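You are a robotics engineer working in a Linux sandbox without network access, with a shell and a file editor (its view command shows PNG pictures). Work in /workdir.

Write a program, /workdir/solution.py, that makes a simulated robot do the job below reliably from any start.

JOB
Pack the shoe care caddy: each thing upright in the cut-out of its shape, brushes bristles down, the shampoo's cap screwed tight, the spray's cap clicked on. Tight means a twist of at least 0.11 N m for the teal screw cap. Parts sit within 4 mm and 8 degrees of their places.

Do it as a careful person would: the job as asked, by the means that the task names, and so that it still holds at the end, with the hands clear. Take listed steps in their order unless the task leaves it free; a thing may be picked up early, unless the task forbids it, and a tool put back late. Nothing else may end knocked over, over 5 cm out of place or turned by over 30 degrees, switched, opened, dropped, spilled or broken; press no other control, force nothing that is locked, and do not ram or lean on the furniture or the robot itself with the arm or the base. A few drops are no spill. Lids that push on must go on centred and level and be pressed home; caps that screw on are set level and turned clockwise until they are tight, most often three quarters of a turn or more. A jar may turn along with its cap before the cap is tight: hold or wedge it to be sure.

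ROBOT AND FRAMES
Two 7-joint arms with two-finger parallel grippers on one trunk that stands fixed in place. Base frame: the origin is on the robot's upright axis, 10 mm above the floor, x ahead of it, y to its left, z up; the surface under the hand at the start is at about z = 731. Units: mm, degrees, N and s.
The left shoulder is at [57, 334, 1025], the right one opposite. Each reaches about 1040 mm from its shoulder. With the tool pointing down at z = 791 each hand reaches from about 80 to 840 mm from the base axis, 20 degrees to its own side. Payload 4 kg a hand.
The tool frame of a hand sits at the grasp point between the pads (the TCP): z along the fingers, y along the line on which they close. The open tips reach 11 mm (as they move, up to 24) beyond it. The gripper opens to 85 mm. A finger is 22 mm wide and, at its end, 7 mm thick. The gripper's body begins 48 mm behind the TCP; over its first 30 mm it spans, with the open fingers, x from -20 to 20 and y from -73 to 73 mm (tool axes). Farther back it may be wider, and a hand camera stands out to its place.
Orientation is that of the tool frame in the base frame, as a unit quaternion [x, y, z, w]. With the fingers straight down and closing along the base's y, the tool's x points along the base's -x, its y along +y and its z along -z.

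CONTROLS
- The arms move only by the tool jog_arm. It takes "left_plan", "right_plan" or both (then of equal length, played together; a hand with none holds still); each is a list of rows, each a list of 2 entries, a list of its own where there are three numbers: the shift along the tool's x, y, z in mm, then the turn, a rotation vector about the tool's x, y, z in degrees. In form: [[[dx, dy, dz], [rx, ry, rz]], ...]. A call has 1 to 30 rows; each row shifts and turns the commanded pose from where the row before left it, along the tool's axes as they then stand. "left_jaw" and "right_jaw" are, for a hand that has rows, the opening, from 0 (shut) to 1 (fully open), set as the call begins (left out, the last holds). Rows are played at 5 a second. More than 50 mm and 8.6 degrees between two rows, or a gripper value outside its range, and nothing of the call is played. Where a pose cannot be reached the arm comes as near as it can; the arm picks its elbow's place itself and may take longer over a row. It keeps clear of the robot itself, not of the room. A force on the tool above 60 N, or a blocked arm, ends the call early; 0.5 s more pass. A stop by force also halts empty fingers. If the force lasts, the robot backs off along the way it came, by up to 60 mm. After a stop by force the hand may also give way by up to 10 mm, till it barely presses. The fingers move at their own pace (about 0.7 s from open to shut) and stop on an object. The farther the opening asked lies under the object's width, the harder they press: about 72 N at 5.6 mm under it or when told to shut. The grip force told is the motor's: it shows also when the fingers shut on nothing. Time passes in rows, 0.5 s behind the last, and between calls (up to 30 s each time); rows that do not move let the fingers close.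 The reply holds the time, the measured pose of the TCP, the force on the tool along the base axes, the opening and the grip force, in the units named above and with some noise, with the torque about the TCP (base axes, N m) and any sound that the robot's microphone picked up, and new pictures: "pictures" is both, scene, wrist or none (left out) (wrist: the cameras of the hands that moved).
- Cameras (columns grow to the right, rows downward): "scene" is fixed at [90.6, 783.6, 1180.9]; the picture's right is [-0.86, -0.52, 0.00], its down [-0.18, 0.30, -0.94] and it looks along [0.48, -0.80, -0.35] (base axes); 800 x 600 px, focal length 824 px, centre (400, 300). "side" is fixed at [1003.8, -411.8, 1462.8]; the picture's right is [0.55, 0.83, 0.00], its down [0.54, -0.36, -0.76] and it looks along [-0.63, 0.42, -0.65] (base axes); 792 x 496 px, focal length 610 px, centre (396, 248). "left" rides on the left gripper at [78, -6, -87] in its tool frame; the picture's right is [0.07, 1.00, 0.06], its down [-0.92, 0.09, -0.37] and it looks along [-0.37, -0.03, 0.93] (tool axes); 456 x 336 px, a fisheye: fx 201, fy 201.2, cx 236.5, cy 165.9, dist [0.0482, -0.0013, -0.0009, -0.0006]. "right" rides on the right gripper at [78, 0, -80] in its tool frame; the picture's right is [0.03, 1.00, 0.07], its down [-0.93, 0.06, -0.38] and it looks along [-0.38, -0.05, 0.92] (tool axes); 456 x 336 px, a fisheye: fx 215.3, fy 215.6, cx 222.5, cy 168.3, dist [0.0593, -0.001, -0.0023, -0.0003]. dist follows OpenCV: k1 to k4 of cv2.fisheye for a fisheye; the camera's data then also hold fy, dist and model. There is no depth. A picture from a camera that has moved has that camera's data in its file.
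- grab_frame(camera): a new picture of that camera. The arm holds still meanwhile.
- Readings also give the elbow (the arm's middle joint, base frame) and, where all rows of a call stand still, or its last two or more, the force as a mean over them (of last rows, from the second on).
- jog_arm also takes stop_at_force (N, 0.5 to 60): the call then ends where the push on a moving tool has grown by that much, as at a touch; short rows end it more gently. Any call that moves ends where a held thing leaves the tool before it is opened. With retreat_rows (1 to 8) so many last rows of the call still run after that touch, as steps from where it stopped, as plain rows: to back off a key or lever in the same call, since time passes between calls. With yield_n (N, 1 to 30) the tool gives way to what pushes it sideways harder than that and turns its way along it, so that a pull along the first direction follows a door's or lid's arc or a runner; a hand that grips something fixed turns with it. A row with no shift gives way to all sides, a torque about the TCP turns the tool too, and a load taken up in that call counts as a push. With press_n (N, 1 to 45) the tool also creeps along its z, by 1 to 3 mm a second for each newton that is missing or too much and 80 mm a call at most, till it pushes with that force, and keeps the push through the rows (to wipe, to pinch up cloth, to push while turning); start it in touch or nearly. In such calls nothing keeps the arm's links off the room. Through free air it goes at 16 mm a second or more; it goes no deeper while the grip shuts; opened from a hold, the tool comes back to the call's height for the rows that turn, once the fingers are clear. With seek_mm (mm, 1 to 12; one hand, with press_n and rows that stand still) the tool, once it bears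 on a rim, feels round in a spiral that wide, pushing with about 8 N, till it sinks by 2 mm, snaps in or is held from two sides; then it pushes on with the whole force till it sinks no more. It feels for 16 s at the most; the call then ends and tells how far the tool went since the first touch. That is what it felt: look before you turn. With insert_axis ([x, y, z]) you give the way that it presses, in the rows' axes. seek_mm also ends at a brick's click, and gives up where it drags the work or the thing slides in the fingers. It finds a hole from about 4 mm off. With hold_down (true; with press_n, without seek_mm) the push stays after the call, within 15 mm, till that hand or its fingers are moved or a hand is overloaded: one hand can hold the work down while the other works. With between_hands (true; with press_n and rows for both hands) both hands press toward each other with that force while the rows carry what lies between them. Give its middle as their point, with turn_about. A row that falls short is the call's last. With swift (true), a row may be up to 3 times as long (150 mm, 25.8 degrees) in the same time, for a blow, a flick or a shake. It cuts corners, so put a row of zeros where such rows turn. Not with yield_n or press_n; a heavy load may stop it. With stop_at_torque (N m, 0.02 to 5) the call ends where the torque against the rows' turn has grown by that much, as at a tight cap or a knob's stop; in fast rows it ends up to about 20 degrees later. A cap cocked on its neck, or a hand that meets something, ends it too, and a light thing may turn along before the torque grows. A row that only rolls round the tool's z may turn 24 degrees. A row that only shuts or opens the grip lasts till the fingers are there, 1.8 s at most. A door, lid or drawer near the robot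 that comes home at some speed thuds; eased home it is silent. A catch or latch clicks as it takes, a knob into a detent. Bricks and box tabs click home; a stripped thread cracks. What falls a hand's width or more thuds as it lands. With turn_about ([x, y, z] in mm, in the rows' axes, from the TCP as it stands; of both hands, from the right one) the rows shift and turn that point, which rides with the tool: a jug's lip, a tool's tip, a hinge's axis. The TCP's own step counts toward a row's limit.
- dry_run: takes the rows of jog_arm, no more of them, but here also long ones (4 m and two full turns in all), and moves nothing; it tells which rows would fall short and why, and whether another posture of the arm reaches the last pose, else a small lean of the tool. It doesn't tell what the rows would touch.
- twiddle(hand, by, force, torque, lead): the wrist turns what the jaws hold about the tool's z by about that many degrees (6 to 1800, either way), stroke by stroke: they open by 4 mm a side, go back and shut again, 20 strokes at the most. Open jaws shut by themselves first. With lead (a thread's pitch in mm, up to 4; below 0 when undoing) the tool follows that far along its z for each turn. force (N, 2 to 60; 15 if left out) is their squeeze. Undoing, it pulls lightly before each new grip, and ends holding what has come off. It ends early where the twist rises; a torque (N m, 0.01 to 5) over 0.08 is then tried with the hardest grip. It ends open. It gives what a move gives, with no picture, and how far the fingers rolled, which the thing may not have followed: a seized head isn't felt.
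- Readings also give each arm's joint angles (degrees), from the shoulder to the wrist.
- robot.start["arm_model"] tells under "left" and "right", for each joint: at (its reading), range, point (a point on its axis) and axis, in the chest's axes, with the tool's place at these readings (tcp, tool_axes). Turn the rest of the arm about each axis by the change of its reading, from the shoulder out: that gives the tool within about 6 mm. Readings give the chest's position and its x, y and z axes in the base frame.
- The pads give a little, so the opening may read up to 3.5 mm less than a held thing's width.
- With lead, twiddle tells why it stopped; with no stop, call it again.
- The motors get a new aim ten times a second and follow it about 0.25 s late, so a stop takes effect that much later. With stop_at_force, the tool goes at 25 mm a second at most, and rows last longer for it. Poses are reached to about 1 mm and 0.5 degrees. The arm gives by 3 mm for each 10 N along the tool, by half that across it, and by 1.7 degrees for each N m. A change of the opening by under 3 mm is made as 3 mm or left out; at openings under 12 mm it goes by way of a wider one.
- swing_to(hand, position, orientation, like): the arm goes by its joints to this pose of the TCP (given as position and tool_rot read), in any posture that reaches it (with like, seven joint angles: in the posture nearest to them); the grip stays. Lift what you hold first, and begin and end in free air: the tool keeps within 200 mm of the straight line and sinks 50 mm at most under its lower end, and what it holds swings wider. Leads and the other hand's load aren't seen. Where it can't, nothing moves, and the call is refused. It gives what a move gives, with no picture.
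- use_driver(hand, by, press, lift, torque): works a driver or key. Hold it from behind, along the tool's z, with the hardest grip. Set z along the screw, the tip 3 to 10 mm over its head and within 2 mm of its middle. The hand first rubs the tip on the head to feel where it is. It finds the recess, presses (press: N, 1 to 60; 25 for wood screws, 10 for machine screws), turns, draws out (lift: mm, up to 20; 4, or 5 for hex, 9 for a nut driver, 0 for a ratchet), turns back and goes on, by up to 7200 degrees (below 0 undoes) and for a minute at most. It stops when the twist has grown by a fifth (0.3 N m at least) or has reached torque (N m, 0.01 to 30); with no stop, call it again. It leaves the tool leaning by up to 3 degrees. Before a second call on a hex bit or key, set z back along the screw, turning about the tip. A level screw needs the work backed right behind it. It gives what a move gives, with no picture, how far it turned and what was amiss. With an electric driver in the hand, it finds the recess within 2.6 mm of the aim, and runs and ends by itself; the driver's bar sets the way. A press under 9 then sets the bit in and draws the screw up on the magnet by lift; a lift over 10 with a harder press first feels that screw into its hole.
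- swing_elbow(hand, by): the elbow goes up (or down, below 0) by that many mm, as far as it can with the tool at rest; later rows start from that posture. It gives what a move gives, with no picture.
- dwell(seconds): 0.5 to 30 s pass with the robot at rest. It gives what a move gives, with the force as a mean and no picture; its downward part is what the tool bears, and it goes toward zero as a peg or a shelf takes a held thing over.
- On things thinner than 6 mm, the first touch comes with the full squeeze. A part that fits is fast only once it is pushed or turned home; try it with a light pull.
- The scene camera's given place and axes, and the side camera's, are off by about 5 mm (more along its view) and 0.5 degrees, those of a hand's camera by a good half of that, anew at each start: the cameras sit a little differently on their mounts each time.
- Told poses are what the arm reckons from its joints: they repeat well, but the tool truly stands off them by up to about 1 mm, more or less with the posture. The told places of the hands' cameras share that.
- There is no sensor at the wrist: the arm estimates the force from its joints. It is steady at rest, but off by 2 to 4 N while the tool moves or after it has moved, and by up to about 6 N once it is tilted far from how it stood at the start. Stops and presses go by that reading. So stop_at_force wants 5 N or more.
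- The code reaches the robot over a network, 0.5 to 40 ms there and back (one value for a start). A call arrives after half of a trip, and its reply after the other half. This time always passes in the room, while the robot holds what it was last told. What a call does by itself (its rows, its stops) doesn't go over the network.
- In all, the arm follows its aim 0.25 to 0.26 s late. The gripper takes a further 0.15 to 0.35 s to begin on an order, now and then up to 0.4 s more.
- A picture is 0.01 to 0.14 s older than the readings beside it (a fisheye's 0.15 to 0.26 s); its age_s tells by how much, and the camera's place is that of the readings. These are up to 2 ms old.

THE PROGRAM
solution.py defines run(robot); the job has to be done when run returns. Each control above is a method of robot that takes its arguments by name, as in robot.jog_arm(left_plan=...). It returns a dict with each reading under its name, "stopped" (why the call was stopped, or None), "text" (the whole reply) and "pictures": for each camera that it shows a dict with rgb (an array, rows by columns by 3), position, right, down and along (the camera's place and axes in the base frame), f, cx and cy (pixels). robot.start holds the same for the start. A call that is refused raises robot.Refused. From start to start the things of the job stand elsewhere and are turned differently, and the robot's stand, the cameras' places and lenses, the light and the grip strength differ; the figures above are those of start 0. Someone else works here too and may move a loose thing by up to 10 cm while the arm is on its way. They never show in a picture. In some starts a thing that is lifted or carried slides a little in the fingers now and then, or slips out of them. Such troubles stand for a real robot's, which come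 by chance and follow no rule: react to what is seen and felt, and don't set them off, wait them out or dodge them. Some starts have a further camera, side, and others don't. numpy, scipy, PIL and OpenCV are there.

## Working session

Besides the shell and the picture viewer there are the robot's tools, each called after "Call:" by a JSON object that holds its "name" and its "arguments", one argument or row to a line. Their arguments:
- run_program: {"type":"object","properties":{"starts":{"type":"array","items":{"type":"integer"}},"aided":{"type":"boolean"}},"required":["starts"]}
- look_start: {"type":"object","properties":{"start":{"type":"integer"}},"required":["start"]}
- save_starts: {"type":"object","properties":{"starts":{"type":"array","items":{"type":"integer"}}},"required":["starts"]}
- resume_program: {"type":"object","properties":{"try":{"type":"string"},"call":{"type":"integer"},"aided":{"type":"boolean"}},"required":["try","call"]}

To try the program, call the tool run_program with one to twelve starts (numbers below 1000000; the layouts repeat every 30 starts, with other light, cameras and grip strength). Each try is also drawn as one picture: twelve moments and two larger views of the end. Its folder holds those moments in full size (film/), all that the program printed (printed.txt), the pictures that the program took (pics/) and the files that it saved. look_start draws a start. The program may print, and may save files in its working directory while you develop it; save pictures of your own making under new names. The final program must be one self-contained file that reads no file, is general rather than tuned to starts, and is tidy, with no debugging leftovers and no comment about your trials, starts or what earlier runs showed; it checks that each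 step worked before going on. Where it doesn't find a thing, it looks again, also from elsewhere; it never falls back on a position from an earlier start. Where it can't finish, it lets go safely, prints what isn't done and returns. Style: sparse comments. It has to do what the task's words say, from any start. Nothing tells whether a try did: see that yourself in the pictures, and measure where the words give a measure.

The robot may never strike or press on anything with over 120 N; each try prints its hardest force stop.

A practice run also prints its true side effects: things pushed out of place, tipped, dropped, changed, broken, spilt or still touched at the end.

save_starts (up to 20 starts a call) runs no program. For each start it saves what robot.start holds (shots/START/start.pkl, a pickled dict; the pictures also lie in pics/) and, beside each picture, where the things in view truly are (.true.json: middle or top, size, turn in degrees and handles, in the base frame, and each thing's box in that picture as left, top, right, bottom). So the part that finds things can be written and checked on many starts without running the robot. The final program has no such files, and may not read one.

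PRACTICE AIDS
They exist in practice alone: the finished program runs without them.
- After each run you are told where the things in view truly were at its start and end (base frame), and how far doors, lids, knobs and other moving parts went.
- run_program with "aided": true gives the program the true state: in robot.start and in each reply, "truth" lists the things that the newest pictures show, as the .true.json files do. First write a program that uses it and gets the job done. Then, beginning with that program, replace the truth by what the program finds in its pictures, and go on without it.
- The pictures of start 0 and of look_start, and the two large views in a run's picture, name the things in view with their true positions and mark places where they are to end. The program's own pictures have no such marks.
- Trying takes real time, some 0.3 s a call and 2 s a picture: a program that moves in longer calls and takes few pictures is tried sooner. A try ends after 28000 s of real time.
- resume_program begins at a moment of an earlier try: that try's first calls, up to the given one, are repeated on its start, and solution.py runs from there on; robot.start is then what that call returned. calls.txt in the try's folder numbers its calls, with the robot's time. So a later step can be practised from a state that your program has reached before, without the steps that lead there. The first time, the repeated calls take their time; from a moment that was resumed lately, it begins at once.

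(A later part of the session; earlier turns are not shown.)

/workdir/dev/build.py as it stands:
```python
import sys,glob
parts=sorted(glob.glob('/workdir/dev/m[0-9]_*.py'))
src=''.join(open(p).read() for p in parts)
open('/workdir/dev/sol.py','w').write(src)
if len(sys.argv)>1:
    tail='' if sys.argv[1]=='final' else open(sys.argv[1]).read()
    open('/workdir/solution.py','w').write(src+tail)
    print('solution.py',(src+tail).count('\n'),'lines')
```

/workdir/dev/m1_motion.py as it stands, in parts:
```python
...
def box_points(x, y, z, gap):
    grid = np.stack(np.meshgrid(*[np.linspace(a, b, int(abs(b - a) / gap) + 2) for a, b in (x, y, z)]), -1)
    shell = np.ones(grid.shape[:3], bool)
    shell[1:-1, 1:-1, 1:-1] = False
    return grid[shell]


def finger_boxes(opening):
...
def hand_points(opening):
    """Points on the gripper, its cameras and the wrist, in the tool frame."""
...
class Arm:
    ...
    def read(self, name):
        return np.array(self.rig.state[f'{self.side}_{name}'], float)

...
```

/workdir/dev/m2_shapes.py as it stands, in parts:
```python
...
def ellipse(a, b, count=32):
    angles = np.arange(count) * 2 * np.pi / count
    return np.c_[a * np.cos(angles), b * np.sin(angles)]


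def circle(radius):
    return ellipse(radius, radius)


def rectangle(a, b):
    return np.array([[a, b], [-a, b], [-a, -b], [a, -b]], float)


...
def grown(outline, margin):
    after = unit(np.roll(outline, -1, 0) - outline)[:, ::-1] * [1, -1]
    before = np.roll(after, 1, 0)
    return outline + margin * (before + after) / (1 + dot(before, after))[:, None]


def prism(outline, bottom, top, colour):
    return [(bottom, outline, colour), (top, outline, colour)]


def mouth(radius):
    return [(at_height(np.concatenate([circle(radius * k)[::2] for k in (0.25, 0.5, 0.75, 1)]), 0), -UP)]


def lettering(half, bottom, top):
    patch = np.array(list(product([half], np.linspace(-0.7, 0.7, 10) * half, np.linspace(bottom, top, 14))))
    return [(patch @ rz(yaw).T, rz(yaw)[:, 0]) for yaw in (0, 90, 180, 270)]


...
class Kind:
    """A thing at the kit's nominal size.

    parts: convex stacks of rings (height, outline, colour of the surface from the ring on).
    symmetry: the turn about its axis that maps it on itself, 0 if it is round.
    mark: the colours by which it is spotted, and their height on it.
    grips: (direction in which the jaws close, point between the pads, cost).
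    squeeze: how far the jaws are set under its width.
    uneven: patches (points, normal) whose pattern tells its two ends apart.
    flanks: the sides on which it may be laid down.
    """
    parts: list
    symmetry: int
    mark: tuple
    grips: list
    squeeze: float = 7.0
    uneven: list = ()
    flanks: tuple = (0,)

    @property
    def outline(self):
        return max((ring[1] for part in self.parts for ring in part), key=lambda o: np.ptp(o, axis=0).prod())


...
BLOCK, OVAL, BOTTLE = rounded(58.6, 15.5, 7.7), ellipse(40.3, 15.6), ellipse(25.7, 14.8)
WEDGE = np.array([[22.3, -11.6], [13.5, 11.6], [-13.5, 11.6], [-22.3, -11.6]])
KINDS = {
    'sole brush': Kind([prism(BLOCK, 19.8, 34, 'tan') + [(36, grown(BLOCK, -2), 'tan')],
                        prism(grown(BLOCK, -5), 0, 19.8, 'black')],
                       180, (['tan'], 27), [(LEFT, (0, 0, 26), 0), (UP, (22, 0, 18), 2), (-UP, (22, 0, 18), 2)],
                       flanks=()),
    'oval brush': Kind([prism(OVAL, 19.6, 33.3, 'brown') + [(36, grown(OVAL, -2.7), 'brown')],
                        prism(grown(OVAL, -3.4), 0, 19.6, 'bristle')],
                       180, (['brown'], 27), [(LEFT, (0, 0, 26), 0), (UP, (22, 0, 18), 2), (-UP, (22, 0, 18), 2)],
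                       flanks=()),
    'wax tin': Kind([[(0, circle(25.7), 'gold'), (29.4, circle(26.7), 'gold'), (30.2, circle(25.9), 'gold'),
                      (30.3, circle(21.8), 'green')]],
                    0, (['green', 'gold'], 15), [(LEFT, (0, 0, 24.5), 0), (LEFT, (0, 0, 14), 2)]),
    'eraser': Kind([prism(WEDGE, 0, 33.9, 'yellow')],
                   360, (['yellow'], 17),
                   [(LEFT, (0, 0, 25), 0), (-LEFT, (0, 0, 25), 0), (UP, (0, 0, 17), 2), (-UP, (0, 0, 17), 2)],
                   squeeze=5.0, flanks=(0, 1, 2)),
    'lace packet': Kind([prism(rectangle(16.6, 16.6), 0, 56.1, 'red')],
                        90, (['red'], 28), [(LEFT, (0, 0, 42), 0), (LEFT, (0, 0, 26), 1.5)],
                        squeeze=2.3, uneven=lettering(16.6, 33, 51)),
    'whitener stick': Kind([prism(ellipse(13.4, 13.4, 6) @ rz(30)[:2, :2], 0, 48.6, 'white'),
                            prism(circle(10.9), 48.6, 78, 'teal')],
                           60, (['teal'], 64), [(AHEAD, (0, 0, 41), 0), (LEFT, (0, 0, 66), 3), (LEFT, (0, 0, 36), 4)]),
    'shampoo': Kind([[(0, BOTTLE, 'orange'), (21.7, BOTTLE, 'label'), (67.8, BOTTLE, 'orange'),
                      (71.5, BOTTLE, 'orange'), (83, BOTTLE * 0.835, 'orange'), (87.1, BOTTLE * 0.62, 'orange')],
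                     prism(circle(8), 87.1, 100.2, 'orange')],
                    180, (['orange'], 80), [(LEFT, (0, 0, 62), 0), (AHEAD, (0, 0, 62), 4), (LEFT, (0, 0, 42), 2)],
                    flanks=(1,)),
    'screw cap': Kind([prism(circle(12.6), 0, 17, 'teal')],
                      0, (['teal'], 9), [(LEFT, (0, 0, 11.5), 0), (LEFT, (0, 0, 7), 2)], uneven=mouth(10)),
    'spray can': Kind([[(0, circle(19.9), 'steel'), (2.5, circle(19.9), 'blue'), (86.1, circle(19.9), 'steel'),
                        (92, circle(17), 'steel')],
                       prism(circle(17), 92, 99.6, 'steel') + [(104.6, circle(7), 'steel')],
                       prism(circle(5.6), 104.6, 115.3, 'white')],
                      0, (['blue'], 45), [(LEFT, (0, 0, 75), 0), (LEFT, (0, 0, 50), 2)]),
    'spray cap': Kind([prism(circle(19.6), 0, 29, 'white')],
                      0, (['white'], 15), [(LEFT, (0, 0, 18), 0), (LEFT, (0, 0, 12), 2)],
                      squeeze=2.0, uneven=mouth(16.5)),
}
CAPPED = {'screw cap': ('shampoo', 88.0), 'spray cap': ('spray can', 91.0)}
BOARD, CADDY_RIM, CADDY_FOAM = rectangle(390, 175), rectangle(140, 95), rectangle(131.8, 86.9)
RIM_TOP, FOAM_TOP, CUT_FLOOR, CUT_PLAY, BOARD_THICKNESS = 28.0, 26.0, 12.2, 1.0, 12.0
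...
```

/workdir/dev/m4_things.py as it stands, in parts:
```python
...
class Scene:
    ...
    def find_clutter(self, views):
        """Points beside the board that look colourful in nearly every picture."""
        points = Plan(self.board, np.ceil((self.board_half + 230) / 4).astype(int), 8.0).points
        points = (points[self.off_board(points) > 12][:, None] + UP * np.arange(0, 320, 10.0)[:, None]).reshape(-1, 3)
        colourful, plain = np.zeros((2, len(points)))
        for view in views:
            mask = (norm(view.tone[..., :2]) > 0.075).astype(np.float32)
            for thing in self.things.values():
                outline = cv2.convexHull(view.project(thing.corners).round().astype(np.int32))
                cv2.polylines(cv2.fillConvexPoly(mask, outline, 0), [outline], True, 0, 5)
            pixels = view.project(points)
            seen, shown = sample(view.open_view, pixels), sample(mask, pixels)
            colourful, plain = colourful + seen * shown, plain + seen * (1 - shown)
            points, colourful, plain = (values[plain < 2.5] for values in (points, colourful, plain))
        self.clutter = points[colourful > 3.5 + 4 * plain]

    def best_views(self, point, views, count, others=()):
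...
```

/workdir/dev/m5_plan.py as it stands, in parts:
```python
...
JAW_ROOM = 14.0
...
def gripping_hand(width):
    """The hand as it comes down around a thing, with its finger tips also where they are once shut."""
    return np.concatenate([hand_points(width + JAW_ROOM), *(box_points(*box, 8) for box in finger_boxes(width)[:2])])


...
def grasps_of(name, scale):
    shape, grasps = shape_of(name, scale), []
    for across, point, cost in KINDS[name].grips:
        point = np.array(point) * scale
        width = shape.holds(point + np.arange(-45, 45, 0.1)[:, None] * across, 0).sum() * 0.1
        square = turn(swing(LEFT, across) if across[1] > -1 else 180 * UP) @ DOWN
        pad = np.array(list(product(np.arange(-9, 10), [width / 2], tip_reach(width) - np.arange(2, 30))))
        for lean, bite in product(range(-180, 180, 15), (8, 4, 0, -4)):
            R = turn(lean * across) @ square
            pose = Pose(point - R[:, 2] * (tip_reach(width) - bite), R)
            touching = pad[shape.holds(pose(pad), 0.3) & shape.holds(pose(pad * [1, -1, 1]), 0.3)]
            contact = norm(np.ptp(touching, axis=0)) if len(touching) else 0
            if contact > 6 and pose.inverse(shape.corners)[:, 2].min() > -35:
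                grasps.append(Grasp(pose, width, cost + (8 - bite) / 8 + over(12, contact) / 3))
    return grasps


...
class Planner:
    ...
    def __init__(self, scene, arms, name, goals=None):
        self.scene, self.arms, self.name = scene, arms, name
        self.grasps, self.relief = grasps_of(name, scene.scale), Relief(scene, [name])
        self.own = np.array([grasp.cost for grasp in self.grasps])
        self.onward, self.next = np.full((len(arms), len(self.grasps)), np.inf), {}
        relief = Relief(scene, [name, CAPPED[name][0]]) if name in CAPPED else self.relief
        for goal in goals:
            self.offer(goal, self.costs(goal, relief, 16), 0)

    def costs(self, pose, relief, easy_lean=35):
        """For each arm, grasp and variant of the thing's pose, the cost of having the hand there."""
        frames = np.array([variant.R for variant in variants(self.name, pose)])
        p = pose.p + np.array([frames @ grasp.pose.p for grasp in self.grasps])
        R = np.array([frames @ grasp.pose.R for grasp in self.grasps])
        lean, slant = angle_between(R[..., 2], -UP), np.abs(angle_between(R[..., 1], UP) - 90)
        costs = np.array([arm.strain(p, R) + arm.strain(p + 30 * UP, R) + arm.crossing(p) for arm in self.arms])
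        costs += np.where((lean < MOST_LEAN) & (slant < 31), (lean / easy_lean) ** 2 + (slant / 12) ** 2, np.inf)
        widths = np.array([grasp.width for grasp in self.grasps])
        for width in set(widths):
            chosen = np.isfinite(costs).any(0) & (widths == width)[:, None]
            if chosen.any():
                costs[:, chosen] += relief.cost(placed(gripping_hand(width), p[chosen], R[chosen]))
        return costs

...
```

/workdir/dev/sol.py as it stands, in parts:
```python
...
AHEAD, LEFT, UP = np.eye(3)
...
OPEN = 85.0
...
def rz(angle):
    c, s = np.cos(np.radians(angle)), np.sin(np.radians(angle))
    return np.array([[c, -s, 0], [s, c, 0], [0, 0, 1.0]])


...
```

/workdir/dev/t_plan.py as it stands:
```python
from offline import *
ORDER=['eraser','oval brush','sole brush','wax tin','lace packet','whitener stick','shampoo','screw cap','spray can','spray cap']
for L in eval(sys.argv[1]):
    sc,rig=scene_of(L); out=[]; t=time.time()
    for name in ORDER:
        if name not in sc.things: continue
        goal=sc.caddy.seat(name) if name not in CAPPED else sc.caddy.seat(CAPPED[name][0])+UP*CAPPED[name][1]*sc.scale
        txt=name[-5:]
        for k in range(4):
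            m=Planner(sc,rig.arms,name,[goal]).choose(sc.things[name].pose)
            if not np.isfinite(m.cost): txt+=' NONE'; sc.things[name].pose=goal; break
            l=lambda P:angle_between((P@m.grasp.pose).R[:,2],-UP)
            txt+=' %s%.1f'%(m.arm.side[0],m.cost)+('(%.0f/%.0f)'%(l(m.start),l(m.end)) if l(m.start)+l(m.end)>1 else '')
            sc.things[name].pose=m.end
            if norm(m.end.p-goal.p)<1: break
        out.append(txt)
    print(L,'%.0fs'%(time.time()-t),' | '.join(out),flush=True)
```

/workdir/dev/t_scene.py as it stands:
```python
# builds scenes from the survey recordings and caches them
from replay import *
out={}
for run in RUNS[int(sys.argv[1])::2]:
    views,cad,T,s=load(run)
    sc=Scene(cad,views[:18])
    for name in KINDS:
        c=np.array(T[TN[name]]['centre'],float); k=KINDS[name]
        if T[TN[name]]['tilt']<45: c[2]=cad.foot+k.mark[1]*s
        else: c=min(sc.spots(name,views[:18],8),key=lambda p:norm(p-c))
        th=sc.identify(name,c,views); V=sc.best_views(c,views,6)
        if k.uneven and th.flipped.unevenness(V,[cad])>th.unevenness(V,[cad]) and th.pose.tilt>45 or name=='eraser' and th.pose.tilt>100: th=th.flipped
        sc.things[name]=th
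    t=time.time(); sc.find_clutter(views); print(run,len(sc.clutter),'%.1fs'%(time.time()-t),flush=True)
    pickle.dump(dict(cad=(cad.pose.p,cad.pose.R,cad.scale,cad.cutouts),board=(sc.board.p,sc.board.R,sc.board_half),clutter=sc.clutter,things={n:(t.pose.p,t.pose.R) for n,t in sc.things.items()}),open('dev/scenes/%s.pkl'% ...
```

View /workdir/viz/a.png

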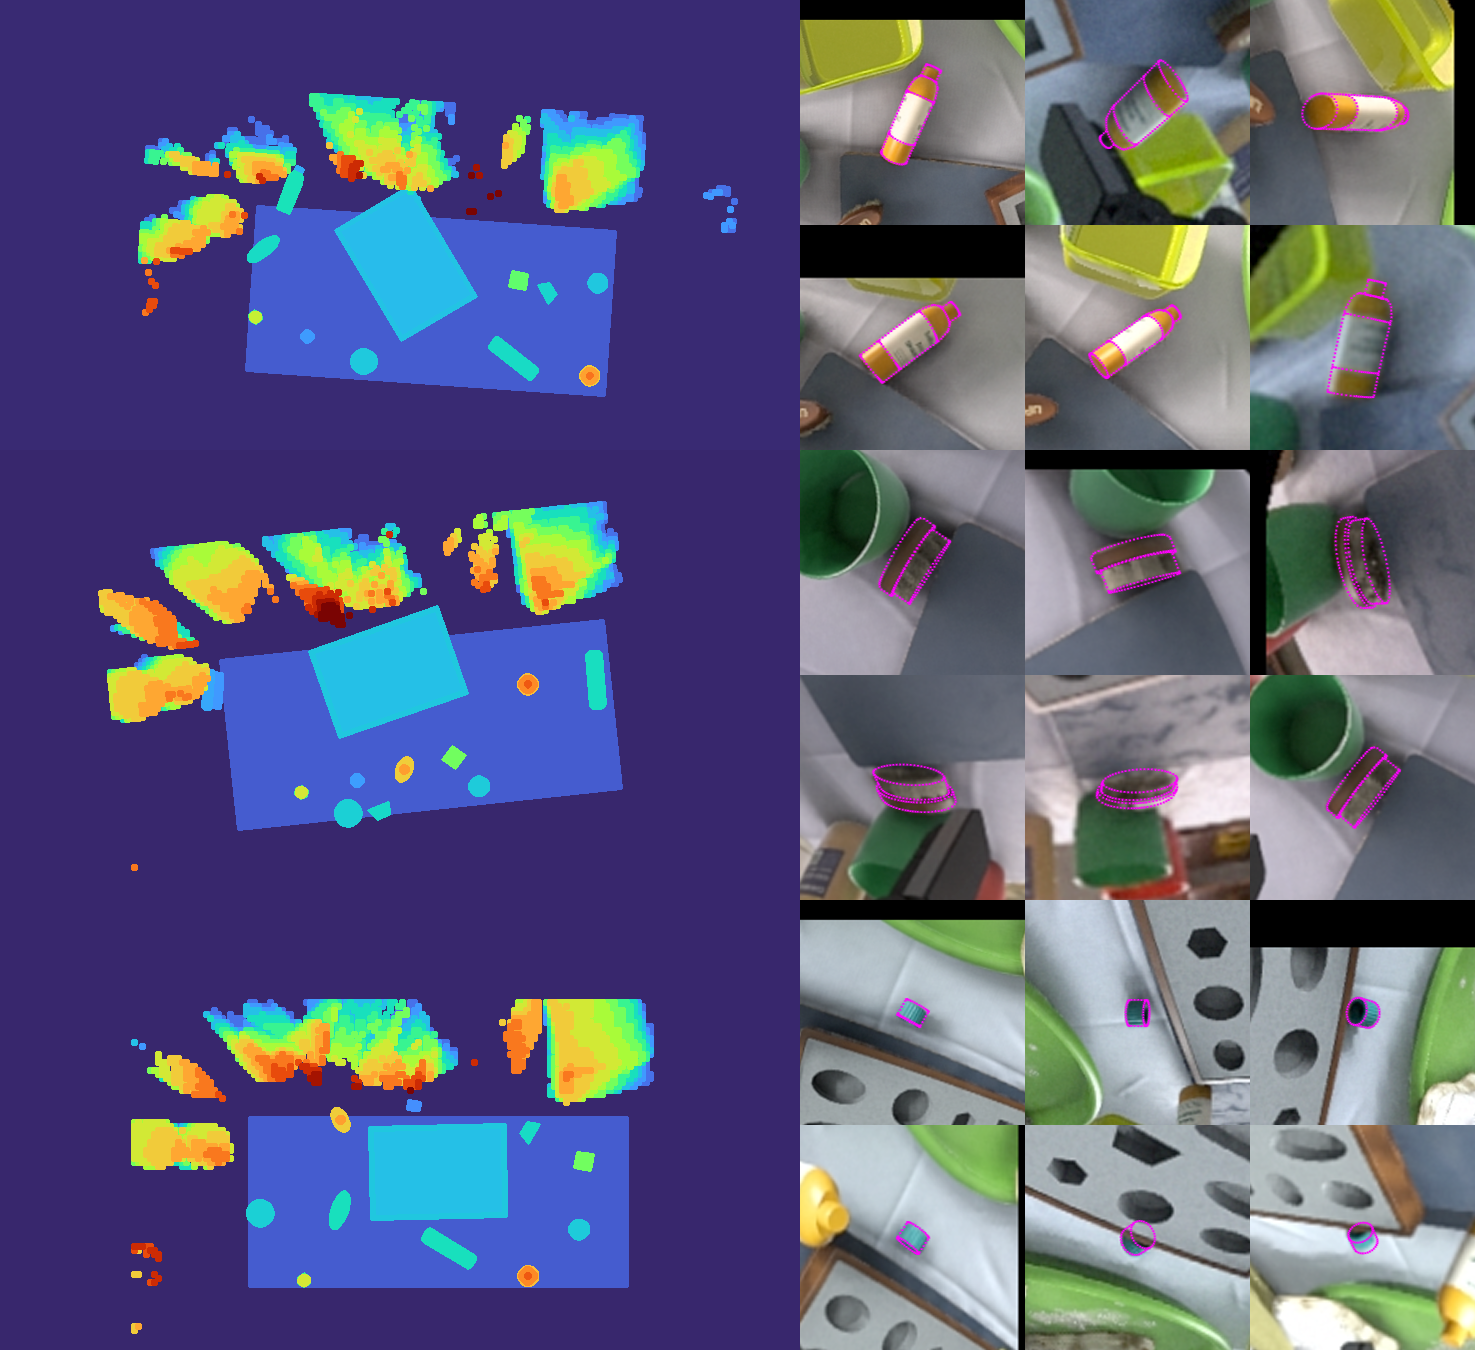

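```bash
cd /workdir; export OMP_NUM_THREADS=1 OPENBLAS_NUM_THREADS=1; python - <<'E'
p='dev/m2_shapes.py'; s=open(p).read()
a=s.index("KINDS = {"); b=s.index("CAPPED =")
s=s[:a]+'''KINDS = {
    'eraser': Kind(
        [prism(WEDGE, 0, 33.9, 'yellow')], 360, (['yellow'], 17),
        [(LEFT, 0, 25, 0), (-LEFT, 0, 25, 0), (UP, 0, 17, 2), (-UP, 0, 17, 2)], squeeze=5.0, flanks=(0, 1, 2)),
    'oval brush': Kind(
        [prism(OVAL, 19.6, 33.3, 'brown') + [(36, grown(OVAL, -2.7), 'brown')],
         prism(grown(OVAL, -3.4), 0, 19.6, 'bristle')], 180, (['brown'], 27),
        [(LEFT, 0, 27, 0), (AHEAD, 0, 26, 5), (UP, 22, 18, 2), (-UP, 22, 18, 2)], flanks=(1,)),
    'sole brush': Kind(
        [prism(BLOCK, 19.8, 34, 'tan') + [(36, grown(BLOCK, -2), 'tan')],
         prism(grown(BLOCK, -5), 0, 19.8, 'black')], 180, (['tan'], 27),
        [(LEFT, 0, 28, 0), (LEFT, 22, 28, 2), (LEFT, -22, 28, 2), (UP, 22, 18, 2), (-UP, 22, 18, 2)], flanks=(1,)),
    'wax tin': Kind(
        [[(0, circle(25.7), 'gold'), (29.4, circle(26.7), 'gold'), (30.2, circle(25.9), 'gold'),
          (30.3, circle(21.8), 'green')]], 0, (['green', 'gold'], 15),
        [(LEFT, 0, 26, 0), (LEFT, 0, 14, 2)]),
    'whitener stick': Kind(
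        [prism(ellipse(13.4, 13.4, 6) @ rz(30)[:2, :2], 0, 48.6, 'white'),
         prism(circle(10.9), 48.6, 78, 'teal')], 60, (['teal'], 64),
        [(AHEAD, 0, 41, 0), (LEFT, 0, 66, 4), (LEFT, 0, 36, 5)]),
    'lace packet': Kind(
        [prism(rectangle(16.6, 16.6), 0, 56.1, 'red')], 90, (['red'], 28),
        [(LEFT, 0, 42, 0), (LEFT, 0, 26, 1.5)], squeeze=2.3, uneven=lettering(16.6, 33, 51)),
    'shampoo': Kind(
        [[(0, BOTTLE, 'orange'), (21.7, BOTTLE, 'label'), (67.8, BOTTLE, 'orange'), (71.5, BOTTLE, 'orange'),
          (83, BOTTLE * 0.835, 'orange'), (87.1, BOTTLE * 0.62, 'orange')],
         prism(circle(8), 87.1, 100.2, 'orange')], 180, (['orange'], 80),
        [(LEFT, 0, 62, 0), (LEFT, 0, 32, 2), (AHEAD, 0, 62, 4), (AHEAD, 0, 32, 6)], flanks=(0, 1)),
    'screw cap': Kind(
        [prism(circle(12.6), 0, 17, 'teal')], 0, (['teal'], 9),
        [(LEFT, 0, 11.5, 0), (LEFT, 0, 7, 2)], uneven=mouth(10)),
    'spray can': Kind(
        [[(0, circle(19.9), 'steel'), (2.5, circle(19.9), 'blue'), (86.1, circle(19.9), 'steel'),
          (92, circle(17), 'steel')],
         prism(circle(17), 92, 99.6, 'steel') + [(104.6, circle(7), 'steel')],
         prism(circle(5.6), 104.6, 115.3, 'white')], 0, (['blue'], 45),
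        [(LEFT, 0, 75, 0), (LEFT, 0, 48, 2)]),
    'spray cap': Kind(
        [prism(circle(19.6), 0, 29, 'white')], 0, (['white'], 15),
        [(LEFT, 0, 18, 0), (LEFT, 0, 12, 2)], squeeze=2.0, uneven=mouth(16.5)),
}
'''+s[b:]
s=s.replace("grips: (direction in which the jaws close, point between the pads, cost).","grips: (direction in which the jaws close, x and z of the point between the pads, cost).")
open(p,'w').write(s)
p='dev/m5_plan.py'; s=open(p).read()
s=s.replace('''    for across, point, cost in KINDS[name].grips:
        point = np.array(point) * scale
''','''    for across, x, z, cost in KINDS[name].grips:
        point = np.array([x, 0, z]) * scale
''')
s=s.replace("if contact > 6 and pose","if contact > 6 and width < OPEN - 4 and pose")
s=s.replace("    return np.concatenate([hand_points(width + JAW_ROOM), *(box_points(*box, 8) for box in finger_boxes(width)[:2])])","    tips = [box_points(*box, 8) for box in finger_boxes(width)[:2]]\n    return np.concatenate([hand_points(min(width + JAW_ROOM, OPEN)), *tips])")
s=s.replace("(lean / easy_lean) ** 2","(lean / easy_lean) ** 1.5").replace("self.costs(goal, relief, 16)","self.costs(goal, relief, 11)").replace("easy_lean=35","easy_lean=30")
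open(p,'w').write(s)
p='dev/m4_things.py'; s=open(p).read()
s=s.replace('''        self.clutter = points[colourful > 3.5 + 4 * plain]
''','''        points = points[colourful > 3.5 + 4 * plain]
        _, column, filled = np.unique(points[:, :2], axis=0, return_inverse=True, return_counts=True)
        self.clutter = points[filled[column] * 35 > points[:, 2] - self.board.p[2]]
''')
open(p,'w').write(s)
E
sed -i "s/^ORDER=.*/ORDER=list(KINDS)/" dev/t_plan.py
python dev/build.py; (python dev/t_scene.py 0 & python dev/t_scene.py 1; wait) >/dev/null; (python dev/t_plan.py '[1,4,5,6,8,10,11]' > /tmp/a & python dev/t_plan.py '[17,18,19,20,21,23,29]' > /tmp/b; wait); cat /tmp/a /tmp/b
```

```text
1 8s raser r2.0 | brush l2.9(15/15) | brush l3.3 | x tin r1.8 | stick l0.0 | acket r1.5 | ampoo l19.8(15/15) l9.1(45/45) l0.0 | w cap r2.0 | y can r2.0(15/15) | y cap r0.1
4 1s raser l0.6 | brush l2.6(15/15) | brush l6.8(15/15) | x tin l0.7 | stick l0.0 | acket r1.6 | ampoo l2.5(15/15) | w cap l3.6(15/15) | y can r0.0 | y cap r0.0
5 3s raser l0.1 | brush l0.4 | brush r1.4 | x tin l3.5(15/15) | stick l6.1 r0.1 | acket r0.0 | ampoo l0.1 | w cap l0.3 | y can r1.9(15/15) | y cap r1.9(15/15)
6 7s raser l1.6 | brush l1.5 | brush r8.2 | x tin r0.5 | stick l0.5 | acket r16.3 r9.8(45/45) l0.7 | ampoo l0.0 | w cap l0.1 | y can r0.3 | y cap l0.2
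8 2s raser r0.9 | brush l1.9 | brush r2.3 | x tin r0.7 | stick l5.9(30/30) | acket r0.0 | ampoo l5.9(15/15) | w cap l3.4(15/15) | y can r1.9(15/15) | y cap r1.9(15/15)
10 14s raser r1.2 | brush l0.0 | brush r2.3 | x tin l0.9 | stick r0.6 | acket r0.0 | ampoo l0.3 | w cap l23.6(21/15) l12.0(45/45) l0.4 | y can r0.0 | y cap r0.0
11 4s raser r1.1 | brush NONE | brush r2.5 | x tin r0.7 | stick l2.0(15/15) | acket l7.1(30/30) | ampoo l0.3 | w cap l0.4 | y can r2.6(15/15) | y cap r2.3(15/15)
17 2s raser r1.0 | brush l2.7(15/15) | brush r7.4(15/15) | x tin l0.3 | stick l1.2 | acket r0.0 | ampoo l8.9 r4.1(15/15) | w cap l6.4(30/30) | y can r1.9(15/15) | y cap r1.9(15/15)
18 3s raser r7.8(15/15) | brush l0.3 | brush r1.6 | x tin l0.3 | stick l0.0 | acket r0.3 | ampoo r0.1 | w cap l0.4 | y can r0.0 | y cap r0.0
19 4s raser r8.2(15/15) r0.3 | brush l0.7 | brush r2.3 | x tin r4.6(5/15) | stick l1.9 | acket r1.1 | ampoo r0.3 | w cap l1.2 | y can r0.9 | y cap r4.5(9/15)
20 2s raser r0.5 | brush l3.7(15/15) | brush r2.5 | x tin r0.6 | stick l2.2(15/15) | acket r0.0 | ampoo l0.0 | w cap l0.5 | y can r0.8 | y cap r1.9(15/15)
21 2s raser r0.2 | brush l5.2 r0.1 | brush r7.6(15/15) | x tin l3.4(15/15) | stick l0.1 | acket r0.3 | ampoo r0.0 | w cap l4.0(15/15) | y can r0.0 | y cap r0.2
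23 3s raser r0.3 | brush l0.3 | brush r4.1 | x tin l4.3(15/15) | stick l2.3(15/15) | acket r15.8(45/45) r0.1 | ampoo l1.7 | w cap l3.1(15/15) | y can r1.9(15/15) | y cap r1.9(15/15)
29 6s raser l0.5 | brush l2.6(15/15) | brush r7.7(15/15) | x tin l1.0 | stick l0.0 | acket r17.6 r9.4(45/45) l0.1 | ampoo l6.3(15/15) | w cap l2.7 | y can r0.1 | y cap r0.1
```

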